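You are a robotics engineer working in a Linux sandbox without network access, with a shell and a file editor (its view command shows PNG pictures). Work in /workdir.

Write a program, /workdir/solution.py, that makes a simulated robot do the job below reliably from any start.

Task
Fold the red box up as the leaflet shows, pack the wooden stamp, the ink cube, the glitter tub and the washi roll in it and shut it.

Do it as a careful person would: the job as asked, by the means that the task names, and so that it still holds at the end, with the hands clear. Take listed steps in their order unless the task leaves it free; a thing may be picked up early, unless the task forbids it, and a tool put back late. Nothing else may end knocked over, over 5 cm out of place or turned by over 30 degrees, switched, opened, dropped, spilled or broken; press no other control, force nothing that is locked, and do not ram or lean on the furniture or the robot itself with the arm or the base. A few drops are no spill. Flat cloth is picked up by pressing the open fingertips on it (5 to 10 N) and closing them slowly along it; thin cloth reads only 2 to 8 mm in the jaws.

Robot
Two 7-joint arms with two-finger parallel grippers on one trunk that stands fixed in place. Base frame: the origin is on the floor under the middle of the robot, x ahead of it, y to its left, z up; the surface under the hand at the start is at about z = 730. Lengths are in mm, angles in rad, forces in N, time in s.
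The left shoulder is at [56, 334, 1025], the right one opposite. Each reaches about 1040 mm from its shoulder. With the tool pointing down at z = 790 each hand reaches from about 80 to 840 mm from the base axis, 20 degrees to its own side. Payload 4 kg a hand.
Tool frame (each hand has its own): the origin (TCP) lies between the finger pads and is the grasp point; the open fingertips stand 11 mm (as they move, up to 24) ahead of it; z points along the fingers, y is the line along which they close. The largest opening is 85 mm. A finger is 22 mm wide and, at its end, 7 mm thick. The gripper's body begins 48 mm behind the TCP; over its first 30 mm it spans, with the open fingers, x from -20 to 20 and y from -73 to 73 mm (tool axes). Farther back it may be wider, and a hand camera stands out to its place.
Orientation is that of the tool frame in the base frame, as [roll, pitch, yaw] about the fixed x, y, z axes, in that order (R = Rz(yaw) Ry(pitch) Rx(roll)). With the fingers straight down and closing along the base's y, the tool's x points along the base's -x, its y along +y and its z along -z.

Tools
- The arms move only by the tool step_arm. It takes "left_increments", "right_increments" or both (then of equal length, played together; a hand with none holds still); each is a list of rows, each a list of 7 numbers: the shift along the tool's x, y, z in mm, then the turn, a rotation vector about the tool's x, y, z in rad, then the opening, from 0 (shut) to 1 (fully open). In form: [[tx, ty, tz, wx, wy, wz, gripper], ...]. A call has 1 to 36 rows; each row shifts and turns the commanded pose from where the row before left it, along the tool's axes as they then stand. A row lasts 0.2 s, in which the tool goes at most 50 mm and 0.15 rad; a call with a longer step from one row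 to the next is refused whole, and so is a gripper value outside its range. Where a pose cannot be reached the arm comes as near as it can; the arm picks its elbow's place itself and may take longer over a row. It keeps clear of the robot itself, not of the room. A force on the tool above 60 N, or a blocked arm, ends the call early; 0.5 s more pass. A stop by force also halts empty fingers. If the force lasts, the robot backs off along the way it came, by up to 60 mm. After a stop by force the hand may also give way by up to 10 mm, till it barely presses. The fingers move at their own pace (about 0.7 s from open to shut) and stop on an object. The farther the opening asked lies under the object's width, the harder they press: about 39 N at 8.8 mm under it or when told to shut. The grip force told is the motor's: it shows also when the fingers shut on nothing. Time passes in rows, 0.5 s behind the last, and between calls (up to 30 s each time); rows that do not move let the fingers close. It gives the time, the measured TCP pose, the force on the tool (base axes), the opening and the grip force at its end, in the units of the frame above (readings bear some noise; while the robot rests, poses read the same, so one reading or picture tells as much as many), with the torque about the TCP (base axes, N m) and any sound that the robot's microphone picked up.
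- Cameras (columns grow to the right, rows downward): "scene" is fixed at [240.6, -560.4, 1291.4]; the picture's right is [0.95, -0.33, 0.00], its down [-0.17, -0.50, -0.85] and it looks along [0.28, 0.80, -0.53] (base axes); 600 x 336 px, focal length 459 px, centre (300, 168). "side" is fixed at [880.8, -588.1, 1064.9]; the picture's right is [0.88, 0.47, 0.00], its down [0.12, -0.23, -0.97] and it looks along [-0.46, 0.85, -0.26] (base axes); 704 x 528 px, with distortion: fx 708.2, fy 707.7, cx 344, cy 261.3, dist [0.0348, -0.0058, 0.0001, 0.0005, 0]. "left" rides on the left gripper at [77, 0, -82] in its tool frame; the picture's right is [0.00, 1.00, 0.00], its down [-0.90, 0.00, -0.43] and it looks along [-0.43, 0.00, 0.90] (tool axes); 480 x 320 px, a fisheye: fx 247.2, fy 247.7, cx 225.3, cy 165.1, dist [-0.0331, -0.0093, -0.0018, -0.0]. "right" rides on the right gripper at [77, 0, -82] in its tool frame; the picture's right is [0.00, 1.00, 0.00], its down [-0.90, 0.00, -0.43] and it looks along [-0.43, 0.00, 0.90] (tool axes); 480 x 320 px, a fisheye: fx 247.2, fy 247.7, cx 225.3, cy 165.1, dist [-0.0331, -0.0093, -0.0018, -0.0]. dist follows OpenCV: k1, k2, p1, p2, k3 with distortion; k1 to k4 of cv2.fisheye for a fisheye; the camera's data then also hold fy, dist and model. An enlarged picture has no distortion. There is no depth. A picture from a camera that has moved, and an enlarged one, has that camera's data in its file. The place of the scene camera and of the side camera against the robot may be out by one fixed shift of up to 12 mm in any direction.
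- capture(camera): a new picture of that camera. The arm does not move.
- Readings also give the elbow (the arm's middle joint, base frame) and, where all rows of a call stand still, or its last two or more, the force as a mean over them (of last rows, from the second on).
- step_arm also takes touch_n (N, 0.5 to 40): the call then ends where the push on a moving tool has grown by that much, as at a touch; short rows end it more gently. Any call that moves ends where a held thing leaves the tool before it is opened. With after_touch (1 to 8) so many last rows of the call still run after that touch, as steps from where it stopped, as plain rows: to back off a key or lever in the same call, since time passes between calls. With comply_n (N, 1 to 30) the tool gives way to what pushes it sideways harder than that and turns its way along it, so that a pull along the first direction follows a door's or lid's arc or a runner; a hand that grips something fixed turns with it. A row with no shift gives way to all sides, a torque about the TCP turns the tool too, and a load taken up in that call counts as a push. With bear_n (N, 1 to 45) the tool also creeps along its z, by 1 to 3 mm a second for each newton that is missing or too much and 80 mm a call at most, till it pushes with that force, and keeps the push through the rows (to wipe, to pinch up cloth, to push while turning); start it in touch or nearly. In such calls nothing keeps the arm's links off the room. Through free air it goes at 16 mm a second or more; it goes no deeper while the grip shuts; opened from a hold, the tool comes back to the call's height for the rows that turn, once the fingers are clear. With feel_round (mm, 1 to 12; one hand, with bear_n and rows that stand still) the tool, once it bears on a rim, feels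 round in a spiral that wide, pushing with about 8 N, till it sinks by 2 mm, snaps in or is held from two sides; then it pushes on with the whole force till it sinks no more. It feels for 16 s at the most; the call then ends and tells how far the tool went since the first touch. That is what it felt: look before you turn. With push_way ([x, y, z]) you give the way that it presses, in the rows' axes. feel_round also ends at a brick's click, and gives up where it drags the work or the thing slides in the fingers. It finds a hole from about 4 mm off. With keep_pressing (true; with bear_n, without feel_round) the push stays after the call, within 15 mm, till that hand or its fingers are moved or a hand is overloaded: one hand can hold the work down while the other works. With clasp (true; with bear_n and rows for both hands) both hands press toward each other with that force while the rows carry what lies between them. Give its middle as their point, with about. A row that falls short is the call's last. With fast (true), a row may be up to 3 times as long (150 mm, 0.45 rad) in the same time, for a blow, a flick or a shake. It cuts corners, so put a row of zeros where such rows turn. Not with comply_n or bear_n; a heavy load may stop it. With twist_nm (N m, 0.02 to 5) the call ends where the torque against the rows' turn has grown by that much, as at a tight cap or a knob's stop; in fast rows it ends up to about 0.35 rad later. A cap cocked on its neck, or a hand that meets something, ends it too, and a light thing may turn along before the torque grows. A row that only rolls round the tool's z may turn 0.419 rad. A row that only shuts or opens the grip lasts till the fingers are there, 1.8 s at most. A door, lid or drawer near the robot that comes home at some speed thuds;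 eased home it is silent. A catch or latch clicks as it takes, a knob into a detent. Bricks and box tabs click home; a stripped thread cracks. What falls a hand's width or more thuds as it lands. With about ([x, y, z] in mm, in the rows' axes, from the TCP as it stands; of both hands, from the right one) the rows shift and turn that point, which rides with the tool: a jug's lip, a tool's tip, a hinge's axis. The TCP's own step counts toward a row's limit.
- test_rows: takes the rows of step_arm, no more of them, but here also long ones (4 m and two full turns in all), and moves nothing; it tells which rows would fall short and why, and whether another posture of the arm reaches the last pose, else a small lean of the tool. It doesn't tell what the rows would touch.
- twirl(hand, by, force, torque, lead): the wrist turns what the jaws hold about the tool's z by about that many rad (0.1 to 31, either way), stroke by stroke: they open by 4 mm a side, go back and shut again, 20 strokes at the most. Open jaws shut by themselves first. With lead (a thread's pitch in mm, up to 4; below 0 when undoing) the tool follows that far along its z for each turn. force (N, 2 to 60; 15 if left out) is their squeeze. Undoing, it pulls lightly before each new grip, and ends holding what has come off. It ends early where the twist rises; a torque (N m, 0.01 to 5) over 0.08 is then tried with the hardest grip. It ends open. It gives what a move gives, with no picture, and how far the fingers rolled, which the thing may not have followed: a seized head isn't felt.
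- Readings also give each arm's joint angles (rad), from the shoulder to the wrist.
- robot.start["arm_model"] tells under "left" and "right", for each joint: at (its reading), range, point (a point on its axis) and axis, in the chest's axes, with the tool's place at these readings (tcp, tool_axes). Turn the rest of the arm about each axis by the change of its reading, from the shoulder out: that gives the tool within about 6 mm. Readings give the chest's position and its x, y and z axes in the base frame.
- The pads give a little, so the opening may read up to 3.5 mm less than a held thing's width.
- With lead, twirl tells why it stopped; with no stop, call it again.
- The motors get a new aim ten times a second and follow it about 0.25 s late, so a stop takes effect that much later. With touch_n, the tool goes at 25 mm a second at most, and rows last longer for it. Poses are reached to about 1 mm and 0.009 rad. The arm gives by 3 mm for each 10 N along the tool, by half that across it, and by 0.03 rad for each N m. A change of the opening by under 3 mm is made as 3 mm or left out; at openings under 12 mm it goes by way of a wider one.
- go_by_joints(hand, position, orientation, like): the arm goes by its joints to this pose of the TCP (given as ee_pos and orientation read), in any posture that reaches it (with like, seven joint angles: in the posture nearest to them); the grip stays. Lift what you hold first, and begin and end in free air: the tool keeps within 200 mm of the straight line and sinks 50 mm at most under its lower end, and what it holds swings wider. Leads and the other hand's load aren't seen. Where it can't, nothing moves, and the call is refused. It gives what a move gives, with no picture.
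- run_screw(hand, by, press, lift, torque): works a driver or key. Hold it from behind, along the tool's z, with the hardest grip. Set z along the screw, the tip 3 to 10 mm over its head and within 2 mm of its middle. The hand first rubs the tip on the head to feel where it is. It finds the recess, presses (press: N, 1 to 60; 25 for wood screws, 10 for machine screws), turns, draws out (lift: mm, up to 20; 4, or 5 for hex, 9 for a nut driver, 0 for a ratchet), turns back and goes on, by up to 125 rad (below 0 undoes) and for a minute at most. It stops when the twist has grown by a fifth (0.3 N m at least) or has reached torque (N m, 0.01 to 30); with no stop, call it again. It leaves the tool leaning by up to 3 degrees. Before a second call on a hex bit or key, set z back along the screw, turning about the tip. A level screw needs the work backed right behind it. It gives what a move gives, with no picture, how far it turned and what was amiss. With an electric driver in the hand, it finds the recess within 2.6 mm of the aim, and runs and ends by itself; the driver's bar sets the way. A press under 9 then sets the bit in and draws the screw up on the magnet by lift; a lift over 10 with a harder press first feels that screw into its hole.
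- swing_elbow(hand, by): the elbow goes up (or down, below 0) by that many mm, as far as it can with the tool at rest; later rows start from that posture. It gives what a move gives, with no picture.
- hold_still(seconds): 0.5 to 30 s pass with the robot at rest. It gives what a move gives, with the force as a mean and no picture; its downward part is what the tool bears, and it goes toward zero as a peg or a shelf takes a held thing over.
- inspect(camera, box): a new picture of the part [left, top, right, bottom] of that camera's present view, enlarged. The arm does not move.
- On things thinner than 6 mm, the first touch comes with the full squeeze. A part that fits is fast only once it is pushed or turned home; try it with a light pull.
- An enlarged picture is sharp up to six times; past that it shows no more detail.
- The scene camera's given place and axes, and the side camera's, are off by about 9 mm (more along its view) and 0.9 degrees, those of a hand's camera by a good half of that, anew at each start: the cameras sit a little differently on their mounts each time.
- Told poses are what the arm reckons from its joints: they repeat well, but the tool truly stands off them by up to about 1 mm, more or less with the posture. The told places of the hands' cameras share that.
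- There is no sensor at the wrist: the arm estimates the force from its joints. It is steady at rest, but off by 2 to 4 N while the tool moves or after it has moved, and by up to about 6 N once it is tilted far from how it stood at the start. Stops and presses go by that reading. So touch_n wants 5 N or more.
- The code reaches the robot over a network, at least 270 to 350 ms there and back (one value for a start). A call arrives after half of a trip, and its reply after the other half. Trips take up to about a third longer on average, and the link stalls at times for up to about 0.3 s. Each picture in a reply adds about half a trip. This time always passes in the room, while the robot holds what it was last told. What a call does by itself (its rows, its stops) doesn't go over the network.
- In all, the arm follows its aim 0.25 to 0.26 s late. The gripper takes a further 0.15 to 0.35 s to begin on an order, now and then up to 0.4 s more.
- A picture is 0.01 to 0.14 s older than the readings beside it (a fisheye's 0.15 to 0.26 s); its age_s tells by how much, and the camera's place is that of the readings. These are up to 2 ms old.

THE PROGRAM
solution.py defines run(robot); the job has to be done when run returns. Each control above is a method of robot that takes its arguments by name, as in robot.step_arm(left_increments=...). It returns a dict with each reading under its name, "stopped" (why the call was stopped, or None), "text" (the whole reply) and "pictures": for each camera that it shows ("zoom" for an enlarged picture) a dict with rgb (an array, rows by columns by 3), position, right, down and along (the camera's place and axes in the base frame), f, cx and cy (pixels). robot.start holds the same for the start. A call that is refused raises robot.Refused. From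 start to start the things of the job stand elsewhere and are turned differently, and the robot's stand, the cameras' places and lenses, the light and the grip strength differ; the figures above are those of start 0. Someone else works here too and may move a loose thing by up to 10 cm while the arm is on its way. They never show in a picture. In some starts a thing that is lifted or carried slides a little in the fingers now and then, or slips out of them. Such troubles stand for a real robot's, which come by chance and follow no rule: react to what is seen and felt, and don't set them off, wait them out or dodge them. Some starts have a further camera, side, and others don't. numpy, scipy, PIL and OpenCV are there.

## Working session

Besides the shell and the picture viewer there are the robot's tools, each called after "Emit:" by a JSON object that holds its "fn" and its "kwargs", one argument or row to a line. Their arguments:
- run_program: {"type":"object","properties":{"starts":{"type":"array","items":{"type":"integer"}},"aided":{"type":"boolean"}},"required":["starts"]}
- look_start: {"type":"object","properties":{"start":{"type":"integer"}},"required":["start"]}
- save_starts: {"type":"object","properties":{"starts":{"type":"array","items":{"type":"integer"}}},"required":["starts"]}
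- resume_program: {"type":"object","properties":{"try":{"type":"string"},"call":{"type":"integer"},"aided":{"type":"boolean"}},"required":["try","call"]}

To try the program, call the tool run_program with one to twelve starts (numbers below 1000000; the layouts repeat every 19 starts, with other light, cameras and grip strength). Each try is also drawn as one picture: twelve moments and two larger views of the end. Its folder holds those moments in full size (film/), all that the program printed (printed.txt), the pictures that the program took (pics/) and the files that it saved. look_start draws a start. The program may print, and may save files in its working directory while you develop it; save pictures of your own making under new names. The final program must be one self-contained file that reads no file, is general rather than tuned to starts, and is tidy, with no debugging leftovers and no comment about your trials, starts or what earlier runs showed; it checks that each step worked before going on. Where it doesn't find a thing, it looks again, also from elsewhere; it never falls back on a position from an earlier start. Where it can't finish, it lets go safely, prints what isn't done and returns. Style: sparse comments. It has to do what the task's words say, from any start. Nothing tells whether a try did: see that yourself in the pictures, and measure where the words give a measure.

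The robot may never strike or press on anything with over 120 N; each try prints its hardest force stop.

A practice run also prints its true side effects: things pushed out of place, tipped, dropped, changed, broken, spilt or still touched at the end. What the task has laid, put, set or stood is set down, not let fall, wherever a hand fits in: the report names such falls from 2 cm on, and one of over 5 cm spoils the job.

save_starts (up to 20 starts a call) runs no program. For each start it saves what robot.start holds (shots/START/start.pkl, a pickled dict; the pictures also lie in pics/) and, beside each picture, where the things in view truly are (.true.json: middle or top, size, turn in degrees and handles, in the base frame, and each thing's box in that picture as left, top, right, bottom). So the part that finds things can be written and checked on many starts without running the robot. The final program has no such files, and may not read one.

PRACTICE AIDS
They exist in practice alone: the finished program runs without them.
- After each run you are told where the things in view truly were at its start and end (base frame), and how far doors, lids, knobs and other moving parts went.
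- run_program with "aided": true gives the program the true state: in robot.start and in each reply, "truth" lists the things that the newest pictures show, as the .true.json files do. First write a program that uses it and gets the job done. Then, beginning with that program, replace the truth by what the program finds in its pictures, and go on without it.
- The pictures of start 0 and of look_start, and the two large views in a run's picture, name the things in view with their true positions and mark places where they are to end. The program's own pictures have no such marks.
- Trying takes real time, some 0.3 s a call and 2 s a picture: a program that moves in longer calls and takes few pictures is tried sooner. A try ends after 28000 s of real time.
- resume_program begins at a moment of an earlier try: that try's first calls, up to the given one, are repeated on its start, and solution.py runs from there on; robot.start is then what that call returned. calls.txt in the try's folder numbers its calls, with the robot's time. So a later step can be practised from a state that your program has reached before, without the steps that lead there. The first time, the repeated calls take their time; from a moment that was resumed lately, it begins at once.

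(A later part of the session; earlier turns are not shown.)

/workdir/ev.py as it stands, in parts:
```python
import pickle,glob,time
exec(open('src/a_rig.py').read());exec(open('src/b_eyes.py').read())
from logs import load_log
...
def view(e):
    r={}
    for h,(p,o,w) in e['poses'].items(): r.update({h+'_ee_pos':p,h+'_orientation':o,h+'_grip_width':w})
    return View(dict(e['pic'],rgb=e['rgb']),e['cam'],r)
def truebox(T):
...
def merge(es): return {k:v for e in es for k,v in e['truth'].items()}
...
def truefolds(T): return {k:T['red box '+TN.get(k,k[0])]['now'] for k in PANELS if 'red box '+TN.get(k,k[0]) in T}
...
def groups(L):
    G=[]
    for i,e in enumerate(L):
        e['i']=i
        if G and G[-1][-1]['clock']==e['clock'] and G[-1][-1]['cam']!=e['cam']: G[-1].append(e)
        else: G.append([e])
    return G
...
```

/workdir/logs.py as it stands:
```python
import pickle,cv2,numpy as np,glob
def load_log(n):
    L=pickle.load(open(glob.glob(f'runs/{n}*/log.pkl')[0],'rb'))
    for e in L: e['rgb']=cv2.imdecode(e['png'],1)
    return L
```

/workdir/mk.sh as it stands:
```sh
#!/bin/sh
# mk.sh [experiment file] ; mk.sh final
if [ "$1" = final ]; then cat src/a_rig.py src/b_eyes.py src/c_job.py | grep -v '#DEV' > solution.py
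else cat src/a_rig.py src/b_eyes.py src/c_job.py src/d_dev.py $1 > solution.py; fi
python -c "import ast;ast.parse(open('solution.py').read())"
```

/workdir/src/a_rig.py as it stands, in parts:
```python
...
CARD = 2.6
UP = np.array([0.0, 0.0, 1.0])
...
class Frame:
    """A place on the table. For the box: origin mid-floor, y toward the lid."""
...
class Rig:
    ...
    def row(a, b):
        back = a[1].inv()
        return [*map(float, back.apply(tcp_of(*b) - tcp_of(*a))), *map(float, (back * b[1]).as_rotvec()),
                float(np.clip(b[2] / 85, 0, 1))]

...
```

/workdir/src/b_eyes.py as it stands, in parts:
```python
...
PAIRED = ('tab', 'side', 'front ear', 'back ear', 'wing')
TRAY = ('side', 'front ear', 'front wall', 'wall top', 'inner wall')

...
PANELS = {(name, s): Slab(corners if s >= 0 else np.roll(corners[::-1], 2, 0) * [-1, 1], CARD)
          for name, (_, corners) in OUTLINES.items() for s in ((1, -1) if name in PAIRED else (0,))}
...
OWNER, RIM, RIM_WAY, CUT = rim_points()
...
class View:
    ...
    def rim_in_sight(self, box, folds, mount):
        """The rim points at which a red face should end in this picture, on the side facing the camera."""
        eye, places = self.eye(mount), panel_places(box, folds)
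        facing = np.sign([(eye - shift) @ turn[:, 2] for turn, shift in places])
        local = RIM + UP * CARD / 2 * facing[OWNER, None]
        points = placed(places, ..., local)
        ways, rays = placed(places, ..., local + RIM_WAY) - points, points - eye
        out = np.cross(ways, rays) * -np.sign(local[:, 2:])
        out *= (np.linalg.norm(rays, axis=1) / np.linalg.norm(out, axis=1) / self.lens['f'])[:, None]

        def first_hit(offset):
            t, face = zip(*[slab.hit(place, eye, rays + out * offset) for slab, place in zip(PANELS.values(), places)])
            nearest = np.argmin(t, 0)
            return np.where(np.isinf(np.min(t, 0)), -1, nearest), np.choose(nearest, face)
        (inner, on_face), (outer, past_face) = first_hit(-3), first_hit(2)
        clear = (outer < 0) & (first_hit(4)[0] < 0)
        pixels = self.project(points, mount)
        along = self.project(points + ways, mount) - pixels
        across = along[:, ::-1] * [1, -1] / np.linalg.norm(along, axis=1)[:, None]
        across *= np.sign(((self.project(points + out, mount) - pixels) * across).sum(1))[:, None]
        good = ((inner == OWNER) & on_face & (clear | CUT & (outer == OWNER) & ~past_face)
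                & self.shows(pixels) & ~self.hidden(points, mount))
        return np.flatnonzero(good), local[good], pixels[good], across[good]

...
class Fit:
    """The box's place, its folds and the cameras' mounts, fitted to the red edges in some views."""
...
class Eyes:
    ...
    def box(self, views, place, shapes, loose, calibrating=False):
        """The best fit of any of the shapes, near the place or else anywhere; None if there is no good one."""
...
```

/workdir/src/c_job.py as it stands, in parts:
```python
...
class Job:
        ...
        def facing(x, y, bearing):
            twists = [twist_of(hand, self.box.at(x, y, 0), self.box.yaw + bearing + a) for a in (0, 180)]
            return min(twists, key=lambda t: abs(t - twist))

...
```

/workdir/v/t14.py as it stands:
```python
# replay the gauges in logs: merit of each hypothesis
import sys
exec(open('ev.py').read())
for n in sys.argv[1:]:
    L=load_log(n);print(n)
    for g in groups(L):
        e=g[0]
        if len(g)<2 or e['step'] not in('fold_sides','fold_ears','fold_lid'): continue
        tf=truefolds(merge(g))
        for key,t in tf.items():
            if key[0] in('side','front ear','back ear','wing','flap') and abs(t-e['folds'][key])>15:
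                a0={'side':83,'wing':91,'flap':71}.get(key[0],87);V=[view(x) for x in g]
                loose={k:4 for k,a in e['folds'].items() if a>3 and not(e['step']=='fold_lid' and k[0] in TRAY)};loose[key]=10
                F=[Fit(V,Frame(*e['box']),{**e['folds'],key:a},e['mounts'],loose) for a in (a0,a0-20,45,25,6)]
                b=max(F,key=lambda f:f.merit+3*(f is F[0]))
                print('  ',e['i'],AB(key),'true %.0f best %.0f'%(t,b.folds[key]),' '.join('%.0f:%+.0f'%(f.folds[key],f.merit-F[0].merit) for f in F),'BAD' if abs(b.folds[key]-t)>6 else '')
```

View /workdir/v/m.png

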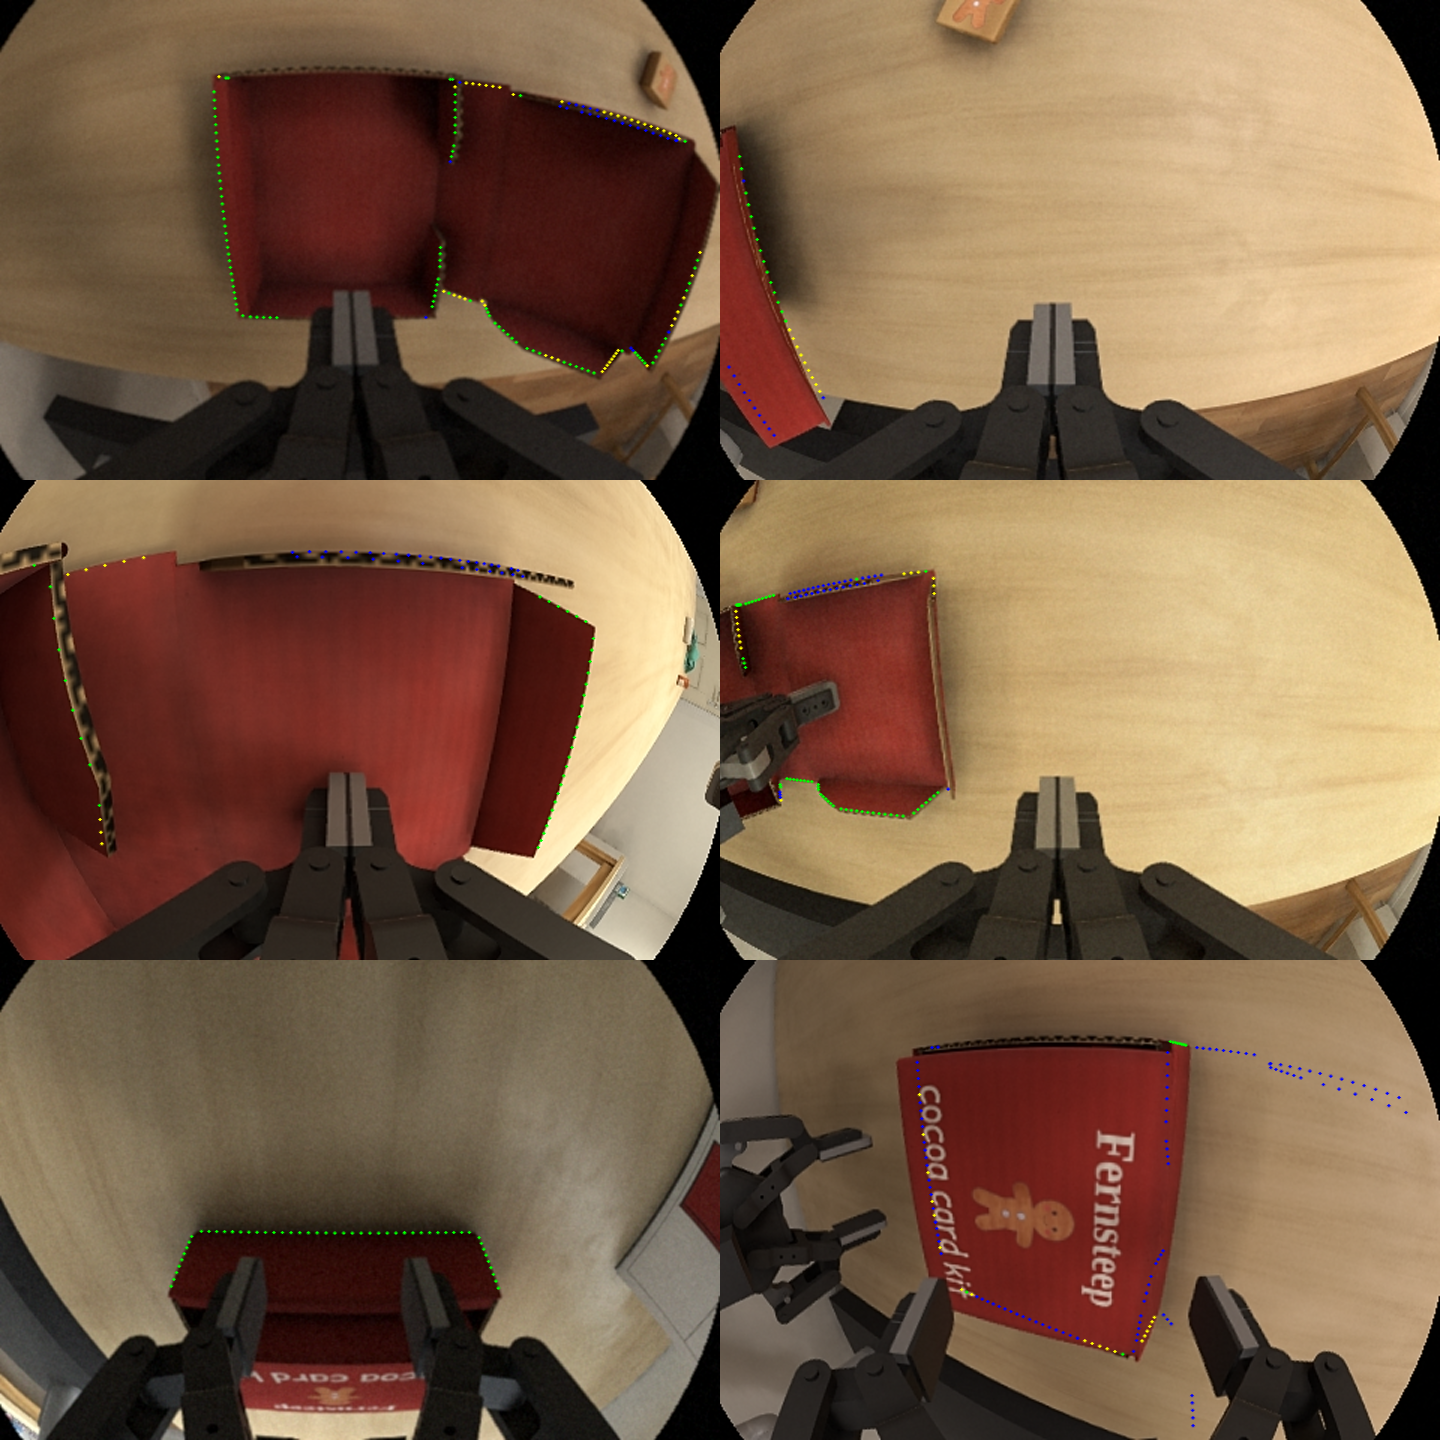

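```bash
cd /workdir && python - <<'E'
def sub(f,a,b):
    s=open(f).read(); assert s.count(a)==1,(f,a); open(f,'w').write(s.replace(a,b))
e='src/b_eyes.py'
sub(e,'''        facing = np.sign([(eye - shift) @ turn[:, 2] for turn, shift in places])
        local = RIM + UP * CARD / 2 * facing[OWNER, None]
''','''        over = np.array([(eye - shift) @ turn[:, 2] for turn, shift in places])[OWNER]
        local = RIM + UP * CARD / 2 * np.sign(over)[:, None]
''')
sub(e,'''        good = ((inner == OWNER) & on_face & (clear | CUT & (outer == OWNER) & ~past_face)
''','''        grazed = abs(over) < GRAZE * np.linalg.norm(rays, axis=1)
        good = ((inner == OWNER) & on_face & ~grazed & (clear | CUT & (outer == OWNER) & ~past_face)
''')
s=open(e).read();open(e,'w').write(s.replace("TRAY = (","GRAZE = 0\nTRAY = (",1))
E
cat > v/t18.py <<'E'
# support of every locate, for several grazing limits
import sys
exec(open('ev.py').read())
R={}
for n in sys.argv[1:]:
    L=load_log(n);G=groups(L)
    for g,nx in zip(G,G[1:]):
        e=g[0]
        if len(g)<2 or e['step'] in('find_all','prepare'): continue
        fo=nx[0]['folds']
        if e['step']!='pack' and abs(fo[('floor',0)]-e['folds'][('floor',0)])>15 and e['step']=='fold_lid': fo=e['folds']
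        locked=e['step'] not in('fold_sides','fold_ears','fold_front')
        loose={k:4 for k,x in fo.items() if abs(x)>3 and not(locked and k[0] in TRAY)};V=[view(x) for x in g]
        tb=truebox(merge(g));row=[]
        for GRAZE in (0,.12,.2,.28):
            f=Fit(V,Frame(*e['box']),fo,e['mounts'],loose)
            row.append((f.support,f.found,np.linalg.norm(tb.origin-f.box.origin) if tb else 0))
        R.setdefault(e['step'],[]).append(row)
for k,v in R.items():
    v=np.array(v);print(k,len(v))
    for i in range(4): print('   ',i,'sup',np.round(np.percentile(v[:,i,0],[0,5,20,50]),2).tolist(),'found',np.percentile(v[:,i,1],[0,5,50]).astype(int).tolist(),'err',np.round(np.percentile(v[:,i,2],[50,95,100]),1).tolist())
E
export PYTHONPATH=.:$PYTHONPATH; time python v/t18.py 061_start43 061_start50 061_start48 061_start53 061_start46 061_start38 061_start51
```

```text
fold_sides 28
    0 sup [0.79, 0.8, 0.84, 0.87] found [233, 236, 305] err [0.8, 1.6, 2.3]
    1 sup [0.79, 0.8, 0.84, 0.87] found [233, 236, 305] err [0.8, 1.6, 2.3]
    2 sup [0.79, 0.8, 0.84, 0.87] found [233, 236, 305] err [0.8, 1.6, 2.3]
    3 sup [0.77, 0.8, 0.84, 0.87] found [210, 218, 267] err [0.8, 1.8, 2.1]
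fold_ears 56
    0 sup [0.77, 0.81, 0.85, 0.9] found [146, 163, 295] err [0.7, 1.8, 2.2]
    1 sup [0.78, 0.79, 0.86, 0.9] found [143, 151, 280] err [0.8, 1.9, 2.5]
    2 sup [0.77, 0.8, 0.85, 0.9] found [135, 142, 255] err [0.8, 2.0, 2.4]
    3 sup [0.76, 0.79, 0.83, 0.88] found [119, 127, 191] err [0.8, 2.0, 2.2]
fold_front 21
    0 sup [0.45, 0.45, 0.47, 0.9] found [82, 84, 274] err [0.6, 1.6, 4.8]
    1 sup [0.43, 0.45, 0.47, 0.88] found [77, 78, 254] err [0.7, 1.3, 1.6]
    2 sup [0.47, 0.51, 0.56, 0.88] found [47, 49, 218] err [0.8, 1.6, 1.8]
    3 sup [0.42, 0.42, 0.53, 0.88] found [38, 39, 215] err [0.9, 1.8, 1.8]
fold_back 21
    0 sup [0.81, 0.82, 0.85, 0.93] found [156, 163, 307] err [1.2, 2.7, 4.1]
    1 sup [0.81, 0.84, 0.86, 0.93] found [156, 156, 306] err [1.2, 2.7, 4.1]
    2 sup [0.75, 0.79, 0.87, 0.94] found [117, 123, 292] err [1.5, 2.8, 4.1]
    3 sup [0.81, 0.83, 0.87, 0.94] found [118, 121, 292] err [1.6, 2.8, 4.1]
fold_lid 57
    0 sup [0.54, 0.62, 0.69, 0.82] found [77, 92, 129] err [1.3, 2.9, 3.9]
    1 sup [0.62, 0.72, 0.81, 0.86] found [70, 80, 119] err [1.3, 2.9, 4.6]
    2 sup [0.66, 0.72, 0.81, 0.85] found [70, 77, 116] err [1.4, 2.8, 3.7]
    3 sup [0.68, 0.71, 0.8, 0.85] found [58, 73, 114] err [1.4, 2.8, 3.7]
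pack 58
    0 sup [0.8, 0.82, 0.87, 0.91] found [146, 165, 247] err [0.7, 1.9, 2.1]
    1 sup [0.8, 0.82, 0.88, 0.91] found [146, 165, 233] err [0.9, 1.9, 2.1]
    2 sup [0.79, 0.81, 0.86, 0.9] found [110, 146, 210] err [0.9, 2.1, 2.8]
    3 sup [0.73, 0.78, 0.85, 0.89] found [86, 117, 182] err [1.0, 2.2, 2.9]
shut_lid 14
    0 sup [0.6, 0.65, 0.75, 0.83] found [109, 109, 133] err [0.9, 1.9, 2.3]
    1 sup [0.67, 0.71, 0.78, 0.83] found [94, 94, 109] err [0.8, 1.5, 1.5]
    2 sup [0.77, 0.8, 0.83, 0.88] found [56, 65, 102] err [0.9, 1.5, 1.6]
    3 sup [0.74, 0.75, 0.82, 0.83] found [46, 46, 82] err [0.8, 1.7, 1.8]
real	2m5.820s
user	2m5.874s
sys	0m0.104s
```

```bash
cd /workdir && sed -i 's/^GRAZE = 0$/GRAZE = 0.12/' src/b_eyes.py && export PYTHONPATH=.:$PYTHONPATH && cat > v/t19.py <<'E'
import sys
exec(open('ev.py').read())
FLOOR,FW,WT,IW,BW,LID,FLAP=(k for k in PANELS if k[1]==0)
for n in sys.argv[1:]:
    L=load_log(n);G=groups(L);out=[]
    for st,pick,H in (('shut_lid',slice(1,None),[{BW:a,LID:b,FLAP:c} for a,b,c in ((87, 93, 86), (87, 83, 90), (85, 65, 72), (70, 50, 72), (50, 45, 72), (45, 20, 72))]),
                      ('fold_front',slice(1,2),[{WT:6,IW:a} for a in (70,50,25,4)]),
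                      ('fold_front',slice(2,3),[{FW:a,WT:b,IW:c} for a,b,c in ((89.5, 89.5, 89.5), (50, 25, 80), (50, 60, 40))]),
                      ('fold_back',slice(2,3),[{BW:a,FLOOR:t*a} for a in (39,20,0) for t in (1,0)])):
        for g in [g for g in G if g[0]['step']==st and len(g)>1][pick]:
            e=g[0];V=[view(x) for x in g];tf=truefolds(merge(g))
            loose={k:4 for k,x in e['folds'].items() if abs(x)>3 and not(k[0] in TRAY and (st!='fold_front' or FW in H[0]))};loose.update({k:10 for k in H[0]})
            o=[]
            for GRAZE in (0,.12):
                F=[Fit(V,Frame(*e['box']),{**e['folds'],**h},e['mounts'],loose) for h in H];b=max(F,key=lambda f:f.merit+3*(f is F[0]))
                val=lambda f:f[BW]+f[LID] if st=='shut_lid' else f[FW] if FW in H[0] else f[WT]+f[IW] if st=='fold_front' else f[BW]
                o.append('%.0f(%.2f/%d)'%(val(b.folds),b.support,b.found))
            try: t='%.0f'%val(tf)
            except KeyError: t='?'
            out.append(st[5:8]+' '+t+':'+'>'.join(o))
    print(n,' | '.join(out))
E
(python v/t14.py 061_start43 061_start50 061_start48 061_start53 061_start46 060_start37 > /tmp/a.txt &  python v/t19.py 061_start43 061_start50 061_start48 061_start53 061_start46 061_start38 061_start45 061_start51 061_start44 > /tmp/b.txt & wait); grep -c true /tmp/a.txt; grep -E 'BAD|W[+-]|flap' /tmp/a.txt; cat /tmp/b.txt
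```

```text
54
   29 S+ true 86 best 47 81:+0 62:+32 47:+34 25:+17 6:+20 BAD
   65 W+ true 90 best 91 91:+0 71:-22 45:-22 25:-22 6:-22 
   69 W- true 92 best 91 91:+0 71:-10 46:-16 25:-20 6:-20 
   73 flap true 74 best 73 73:+0 53:-15 50:-12 28:-31 9:-50 
   32 S+ true 87 best 78 78:+0 63:-7 48:-6 25:-22 6:-21 BAD
   68 W+ true 90 best 91 91:+0 71:-22 45:-22 25:-22 6:-22 
   72 W- true 92 best 91 91:+0 70:-10 45:-14 25:-17 6:-17 
   76 flap true 75 best 74 74:+0 53:-15 48:-21 27:-32 9:-51 
   26 S+ true 87 best 81 81:+0 63:-16 48:-9 25:-26 6:-25 BAD
   62 W+ true 90 best 90 90:+0 71:-26 45:-26 25:-26 6:-26 
   66 W- true 93 best 92 92:+0 71:-9 45:-18 25:-23 6:-18 
   70 flap true 75 best 75 75:+0 54:-18 51:-13 29:-30 6:-56 
   25 S+ true 87 best 79 79:+0 63:-12 48:-5 25:-21 6:-22 BAD
   61 W+ true 91 best 91 91:+0 71:-8 45:-8 25:-8 6:-8 
   65 W- true 93 best 94 94:+0 71:-8 45:-16 25:-17 6:-17 
   69 flap true 75 best 74 74:+0 54:-21 49:-25 30:-37 9:-48 
   33 S+ true 86 best 63 81:+0 63:+60 48:+60 25:+43 6:+45 BAD
   69 W+ true 91 best 91 91:+0 71:-8 45:-8 25:-8 6:-8 
   73 W- true 92 best 92 92:+0 72:-7 45:-12 25:-16 6:-16 
   77 flap true 75 best 74 74:+0 53:-15 49:-20 26:-28 8:-51 
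   44 S+ true 86 best 79 79:+0 63:-12 49:-6 25:-24 6:-24 BAD
   82 W+ true 97 best 91 91:+0 71:-2 45:-2 25:-2 6:-2 
   86 W- true 92 best 95 95:+0 71:-18 45:-28 25:-29 6:-28 
   90 flap true 74 best 74 74:+0 53:-25 47:-28 32:-38 7:-52 
061_start43 lid 170:170(0.73/136)>170(0.77/109) | lid 180:179(0.88/152)>178(0.86/115) | fro ?:74(0.76/142)>77(0.76/137) | fro 89:89(0.93/354)>89(0.93/354) | bac ?:39(0.94/310)>39(0.94/310)
061_start50 lid 170:169(0.85/154)>169(0.81/113) | lid 180:180(0.87/138)>179(0.82/97) | fro ?:77(0.87/146)>75(0.86/132) | fro 89:89(0.97/365)>89(0.97/365) | bac ?:43(0.95/307)>43(0.95/290)
061_start48 lid 169:169(0.76/139)>169(0.78/111) | lid 181:180(0.93/147)>180(0.92/120) | fro ?:73(0.82/147)>77(0.79/135) | fro 90:88(0.96/373)>88(0.96/373) | bac ?:41(0.95/318)>41(0.95/316)
061_start53 lid 170:170(0.60/109)>170(0.65/108) | lid 182:176(0.79/138)>177(0.77/118) | fro ?:76(0.70/144)>76(0.72/135) | fro 89:88(0.93/367)>88(0.93/367) | bac ?:43(0.93/303)>43(0.93/296)
061_start46 lid 170:170(0.67/110)>169(0.79/106) | lid 181:179(0.91/131)>181(0.87/83) | fro ?:75(0.83/146)>77(0.88/138) | fro 89:89(0.93/346)>89(0.93/346) | bac ?:39(0.94/306)>39(0.94/306)
061_start38 lid 170:170(0.82/144)>170(0.82/113) | lid 181:179(0.80/119)>180(0.70/71) | fro ?:77(0.71/116)>73(0.81/129) | fro 89:88(0.96/357)>88(0.96/357) | bac ?:44(0.94/305)>44(0.94/292)
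061_start45 lid 170:171(0.79/142)>171(0.74/100) | lid 181:179(0.84/148)>178(0.81/105) | fro ?:79(0.76/144)>79(0.76/142) | fro 90:88(0.97/367)>88(0.97/367) | bac ?:42(0.92/302)>42(0.92/302)
061_start51 lid 170:171(0.85/155)>171(0.82/116) | lid 181:179(0.81/153)>180(0.89/125) | fro ?:75(0.85/162)>76(0.86/147) | fro 89:88(0.97/382)>88(0.97/382) | bac ?:42(0.93/311)>42(0.93/306)
061_start44 lid 170:170(0.75/138)>170(0.77/108) | lid 181:180(0.92/148)>180(0.89/104) | fro ?:78(0.75/140)>78(0.74/135) | fro 89:89(0.93/354)>89(0.93/354) | bac ?:40(0.91/309)>40(0.91/309)
```

```bash
cd /workdir && export PYTHONPATH=.:$PYTHONPATH && python - <<'E'
s=open('v/t14.py').read()
s=s.replace("a0={'side':83,","ears={(x,key[1]):-12 for x in('front ear','back ear') if key[0]=='side'};a0={'side':86,").replace("loose[key]=10","loose[key]=10;loose.update(dict.fromkeys(ears,10))").replace("key:a}","key:a,**ears}").replace("if a>3 and","if abs(a)>3 and")
open('v/t14.py','w').write(s)
E
(python v/t14.py 061_start43 061_start50 061_start48 061_start39 061_start40 > /tmp/a.txt & python v/t14.py 061_start53 061_start46 060_start37 061_start42 061_start44 > /tmp/b.txt & wait); cat /tmp/[ab].txt | grep -c true; cat /tmp/[ab].txt | grep -E 'BAD|S[+-]'
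```

```text
90
   29 S+ true 86 best 87 87:+0 70:-31 45:-130 25:-132 6:-133 
   33 S- true 87 best 88 88:+0 71:-34 45:-64 25:-63 6:-63 
   32 S+ true 87 best 87 87:+0 73:-27 45:-133 25:-133 6:-132 
   36 S- true 87 best 87 87:+0 87:+1 45:-70 25:-72 6:-70 
   26 S+ true 87 best 88 88:+0 72:-28 45:-62 25:-66 6:-65 
   30 S- true 87 best 88 88:+0 87:+1 45:-69 25:-70 6:-69 
   26 S+ true 86 best 86 86:+0 72:-24 45:-61 25:-66 6:-65 
   30 S- true 86 best 87 87:+0 87:-0 45:-68 25:-66 6:-66 
   22 S+ true 87 best 85 85:+0 70:-35 45:-129 25:-130 6:-129 
   26 S- true 86 best 86 86:+0 76:-30 45:-70 25:-71 6:-70 
   25 S+ true 87 best 87 87:+0 68:-24 45:-130 25:-131 6:-129 
   29 S- true 87 best 88 88:+0 87:+0 45:-71 25:-72 6:-71 
   33 S+ true 86 best 86 86:+0 74:-28 45:-121 25:-124 6:-124 
   37 S- true 87 best 87 87:+0 71:-30 45:-72 25:-73 6:-72 
   44 S+ true 86 best 87 87:+0 75:-26 45:-60 25:-63 6:-63 
   48 S- true 87 best 88 88:+0 88:+2 45:-64 25:-64 6:-63 
   29 S+ true 87 best 86 86:+0 70:-26 45:-130 25:-132 6:-131 
   33 S- true 86 best 87 87:+0 72:-33 45:-72 25:-72 6:-72 
   35 S+ true 87 best 87 87:+0 70:-28 45:-124 25:-127 6:-119 
   39 S- true 86 best 88 88:+0 72:-34 45:-65 25:-66 6:-64 
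```

```bash
cd /workdir && sed -i '/^GRAZE = 0.12$/d; s/GRAZE \* np.linalg/0.12 * np.linalg/' src/b_eyes.py && grep -n "grazed\|GRAZE" src/b_eyes.py && ./mk.sh && python dry.py "[4,16,1,5]" 0 2>&1 | tail -20
```

```text
161:        grazed = abs(over) < 0.12 * np.linalg.norm(rays, axis=1)
162:        good = ((inner == OWNER) & on_face & ~grazed & (clear | CUT & (outer == OWNER) & ~past_face)
4 
  find_all: hand (242, 'llink3', 'rcam') arms 327 y -349..519 xmax 633 lim 0.37 q6 1.26 q4 1.21 err 0.0 t 20 P ink l, dr, dr,
  fold_ears: hand (7, 'llink3', 'rlink3') arms 134 y -447..384 xmax 732 lim 0.35 q6 0.35 q4 0.93 err 0.0 t 303
  pack: hand (137, 'lmodule', 'rlink3') arms 207 y -440..491 xmax 774 lim 0.13 q6 0.66 q4 0.69 err 0.0 t 697The box is folded, packed and shut.

16  P was l, P ink l, dl, dr,
  fold_ears: hand (7, 'llink3', 'rlink3') arms 144 y -445..382 xmax 687 lim 0.24 q6 0.23 q4 1.13 err 0.0 t 328The box is folded, packed and shut.

1  dr, dr,
  fold_ears: hand (7, 'llink3', 'rlink3') arms 134 y -447..384 xmax 729 lim 0.34 q6 0.33 q4 0.94 err 0.0 t 275The box is folded, packed and shut.

5  P woo r, dl, dr,
  fold_ears: hand (7, 'llink3', 'rlink3') arms 133 y -448..383 xmax 736 lim 0.36 q6 0.36 q4 0.90 err 0.0 t 311The box is folded, packed and shut.
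```

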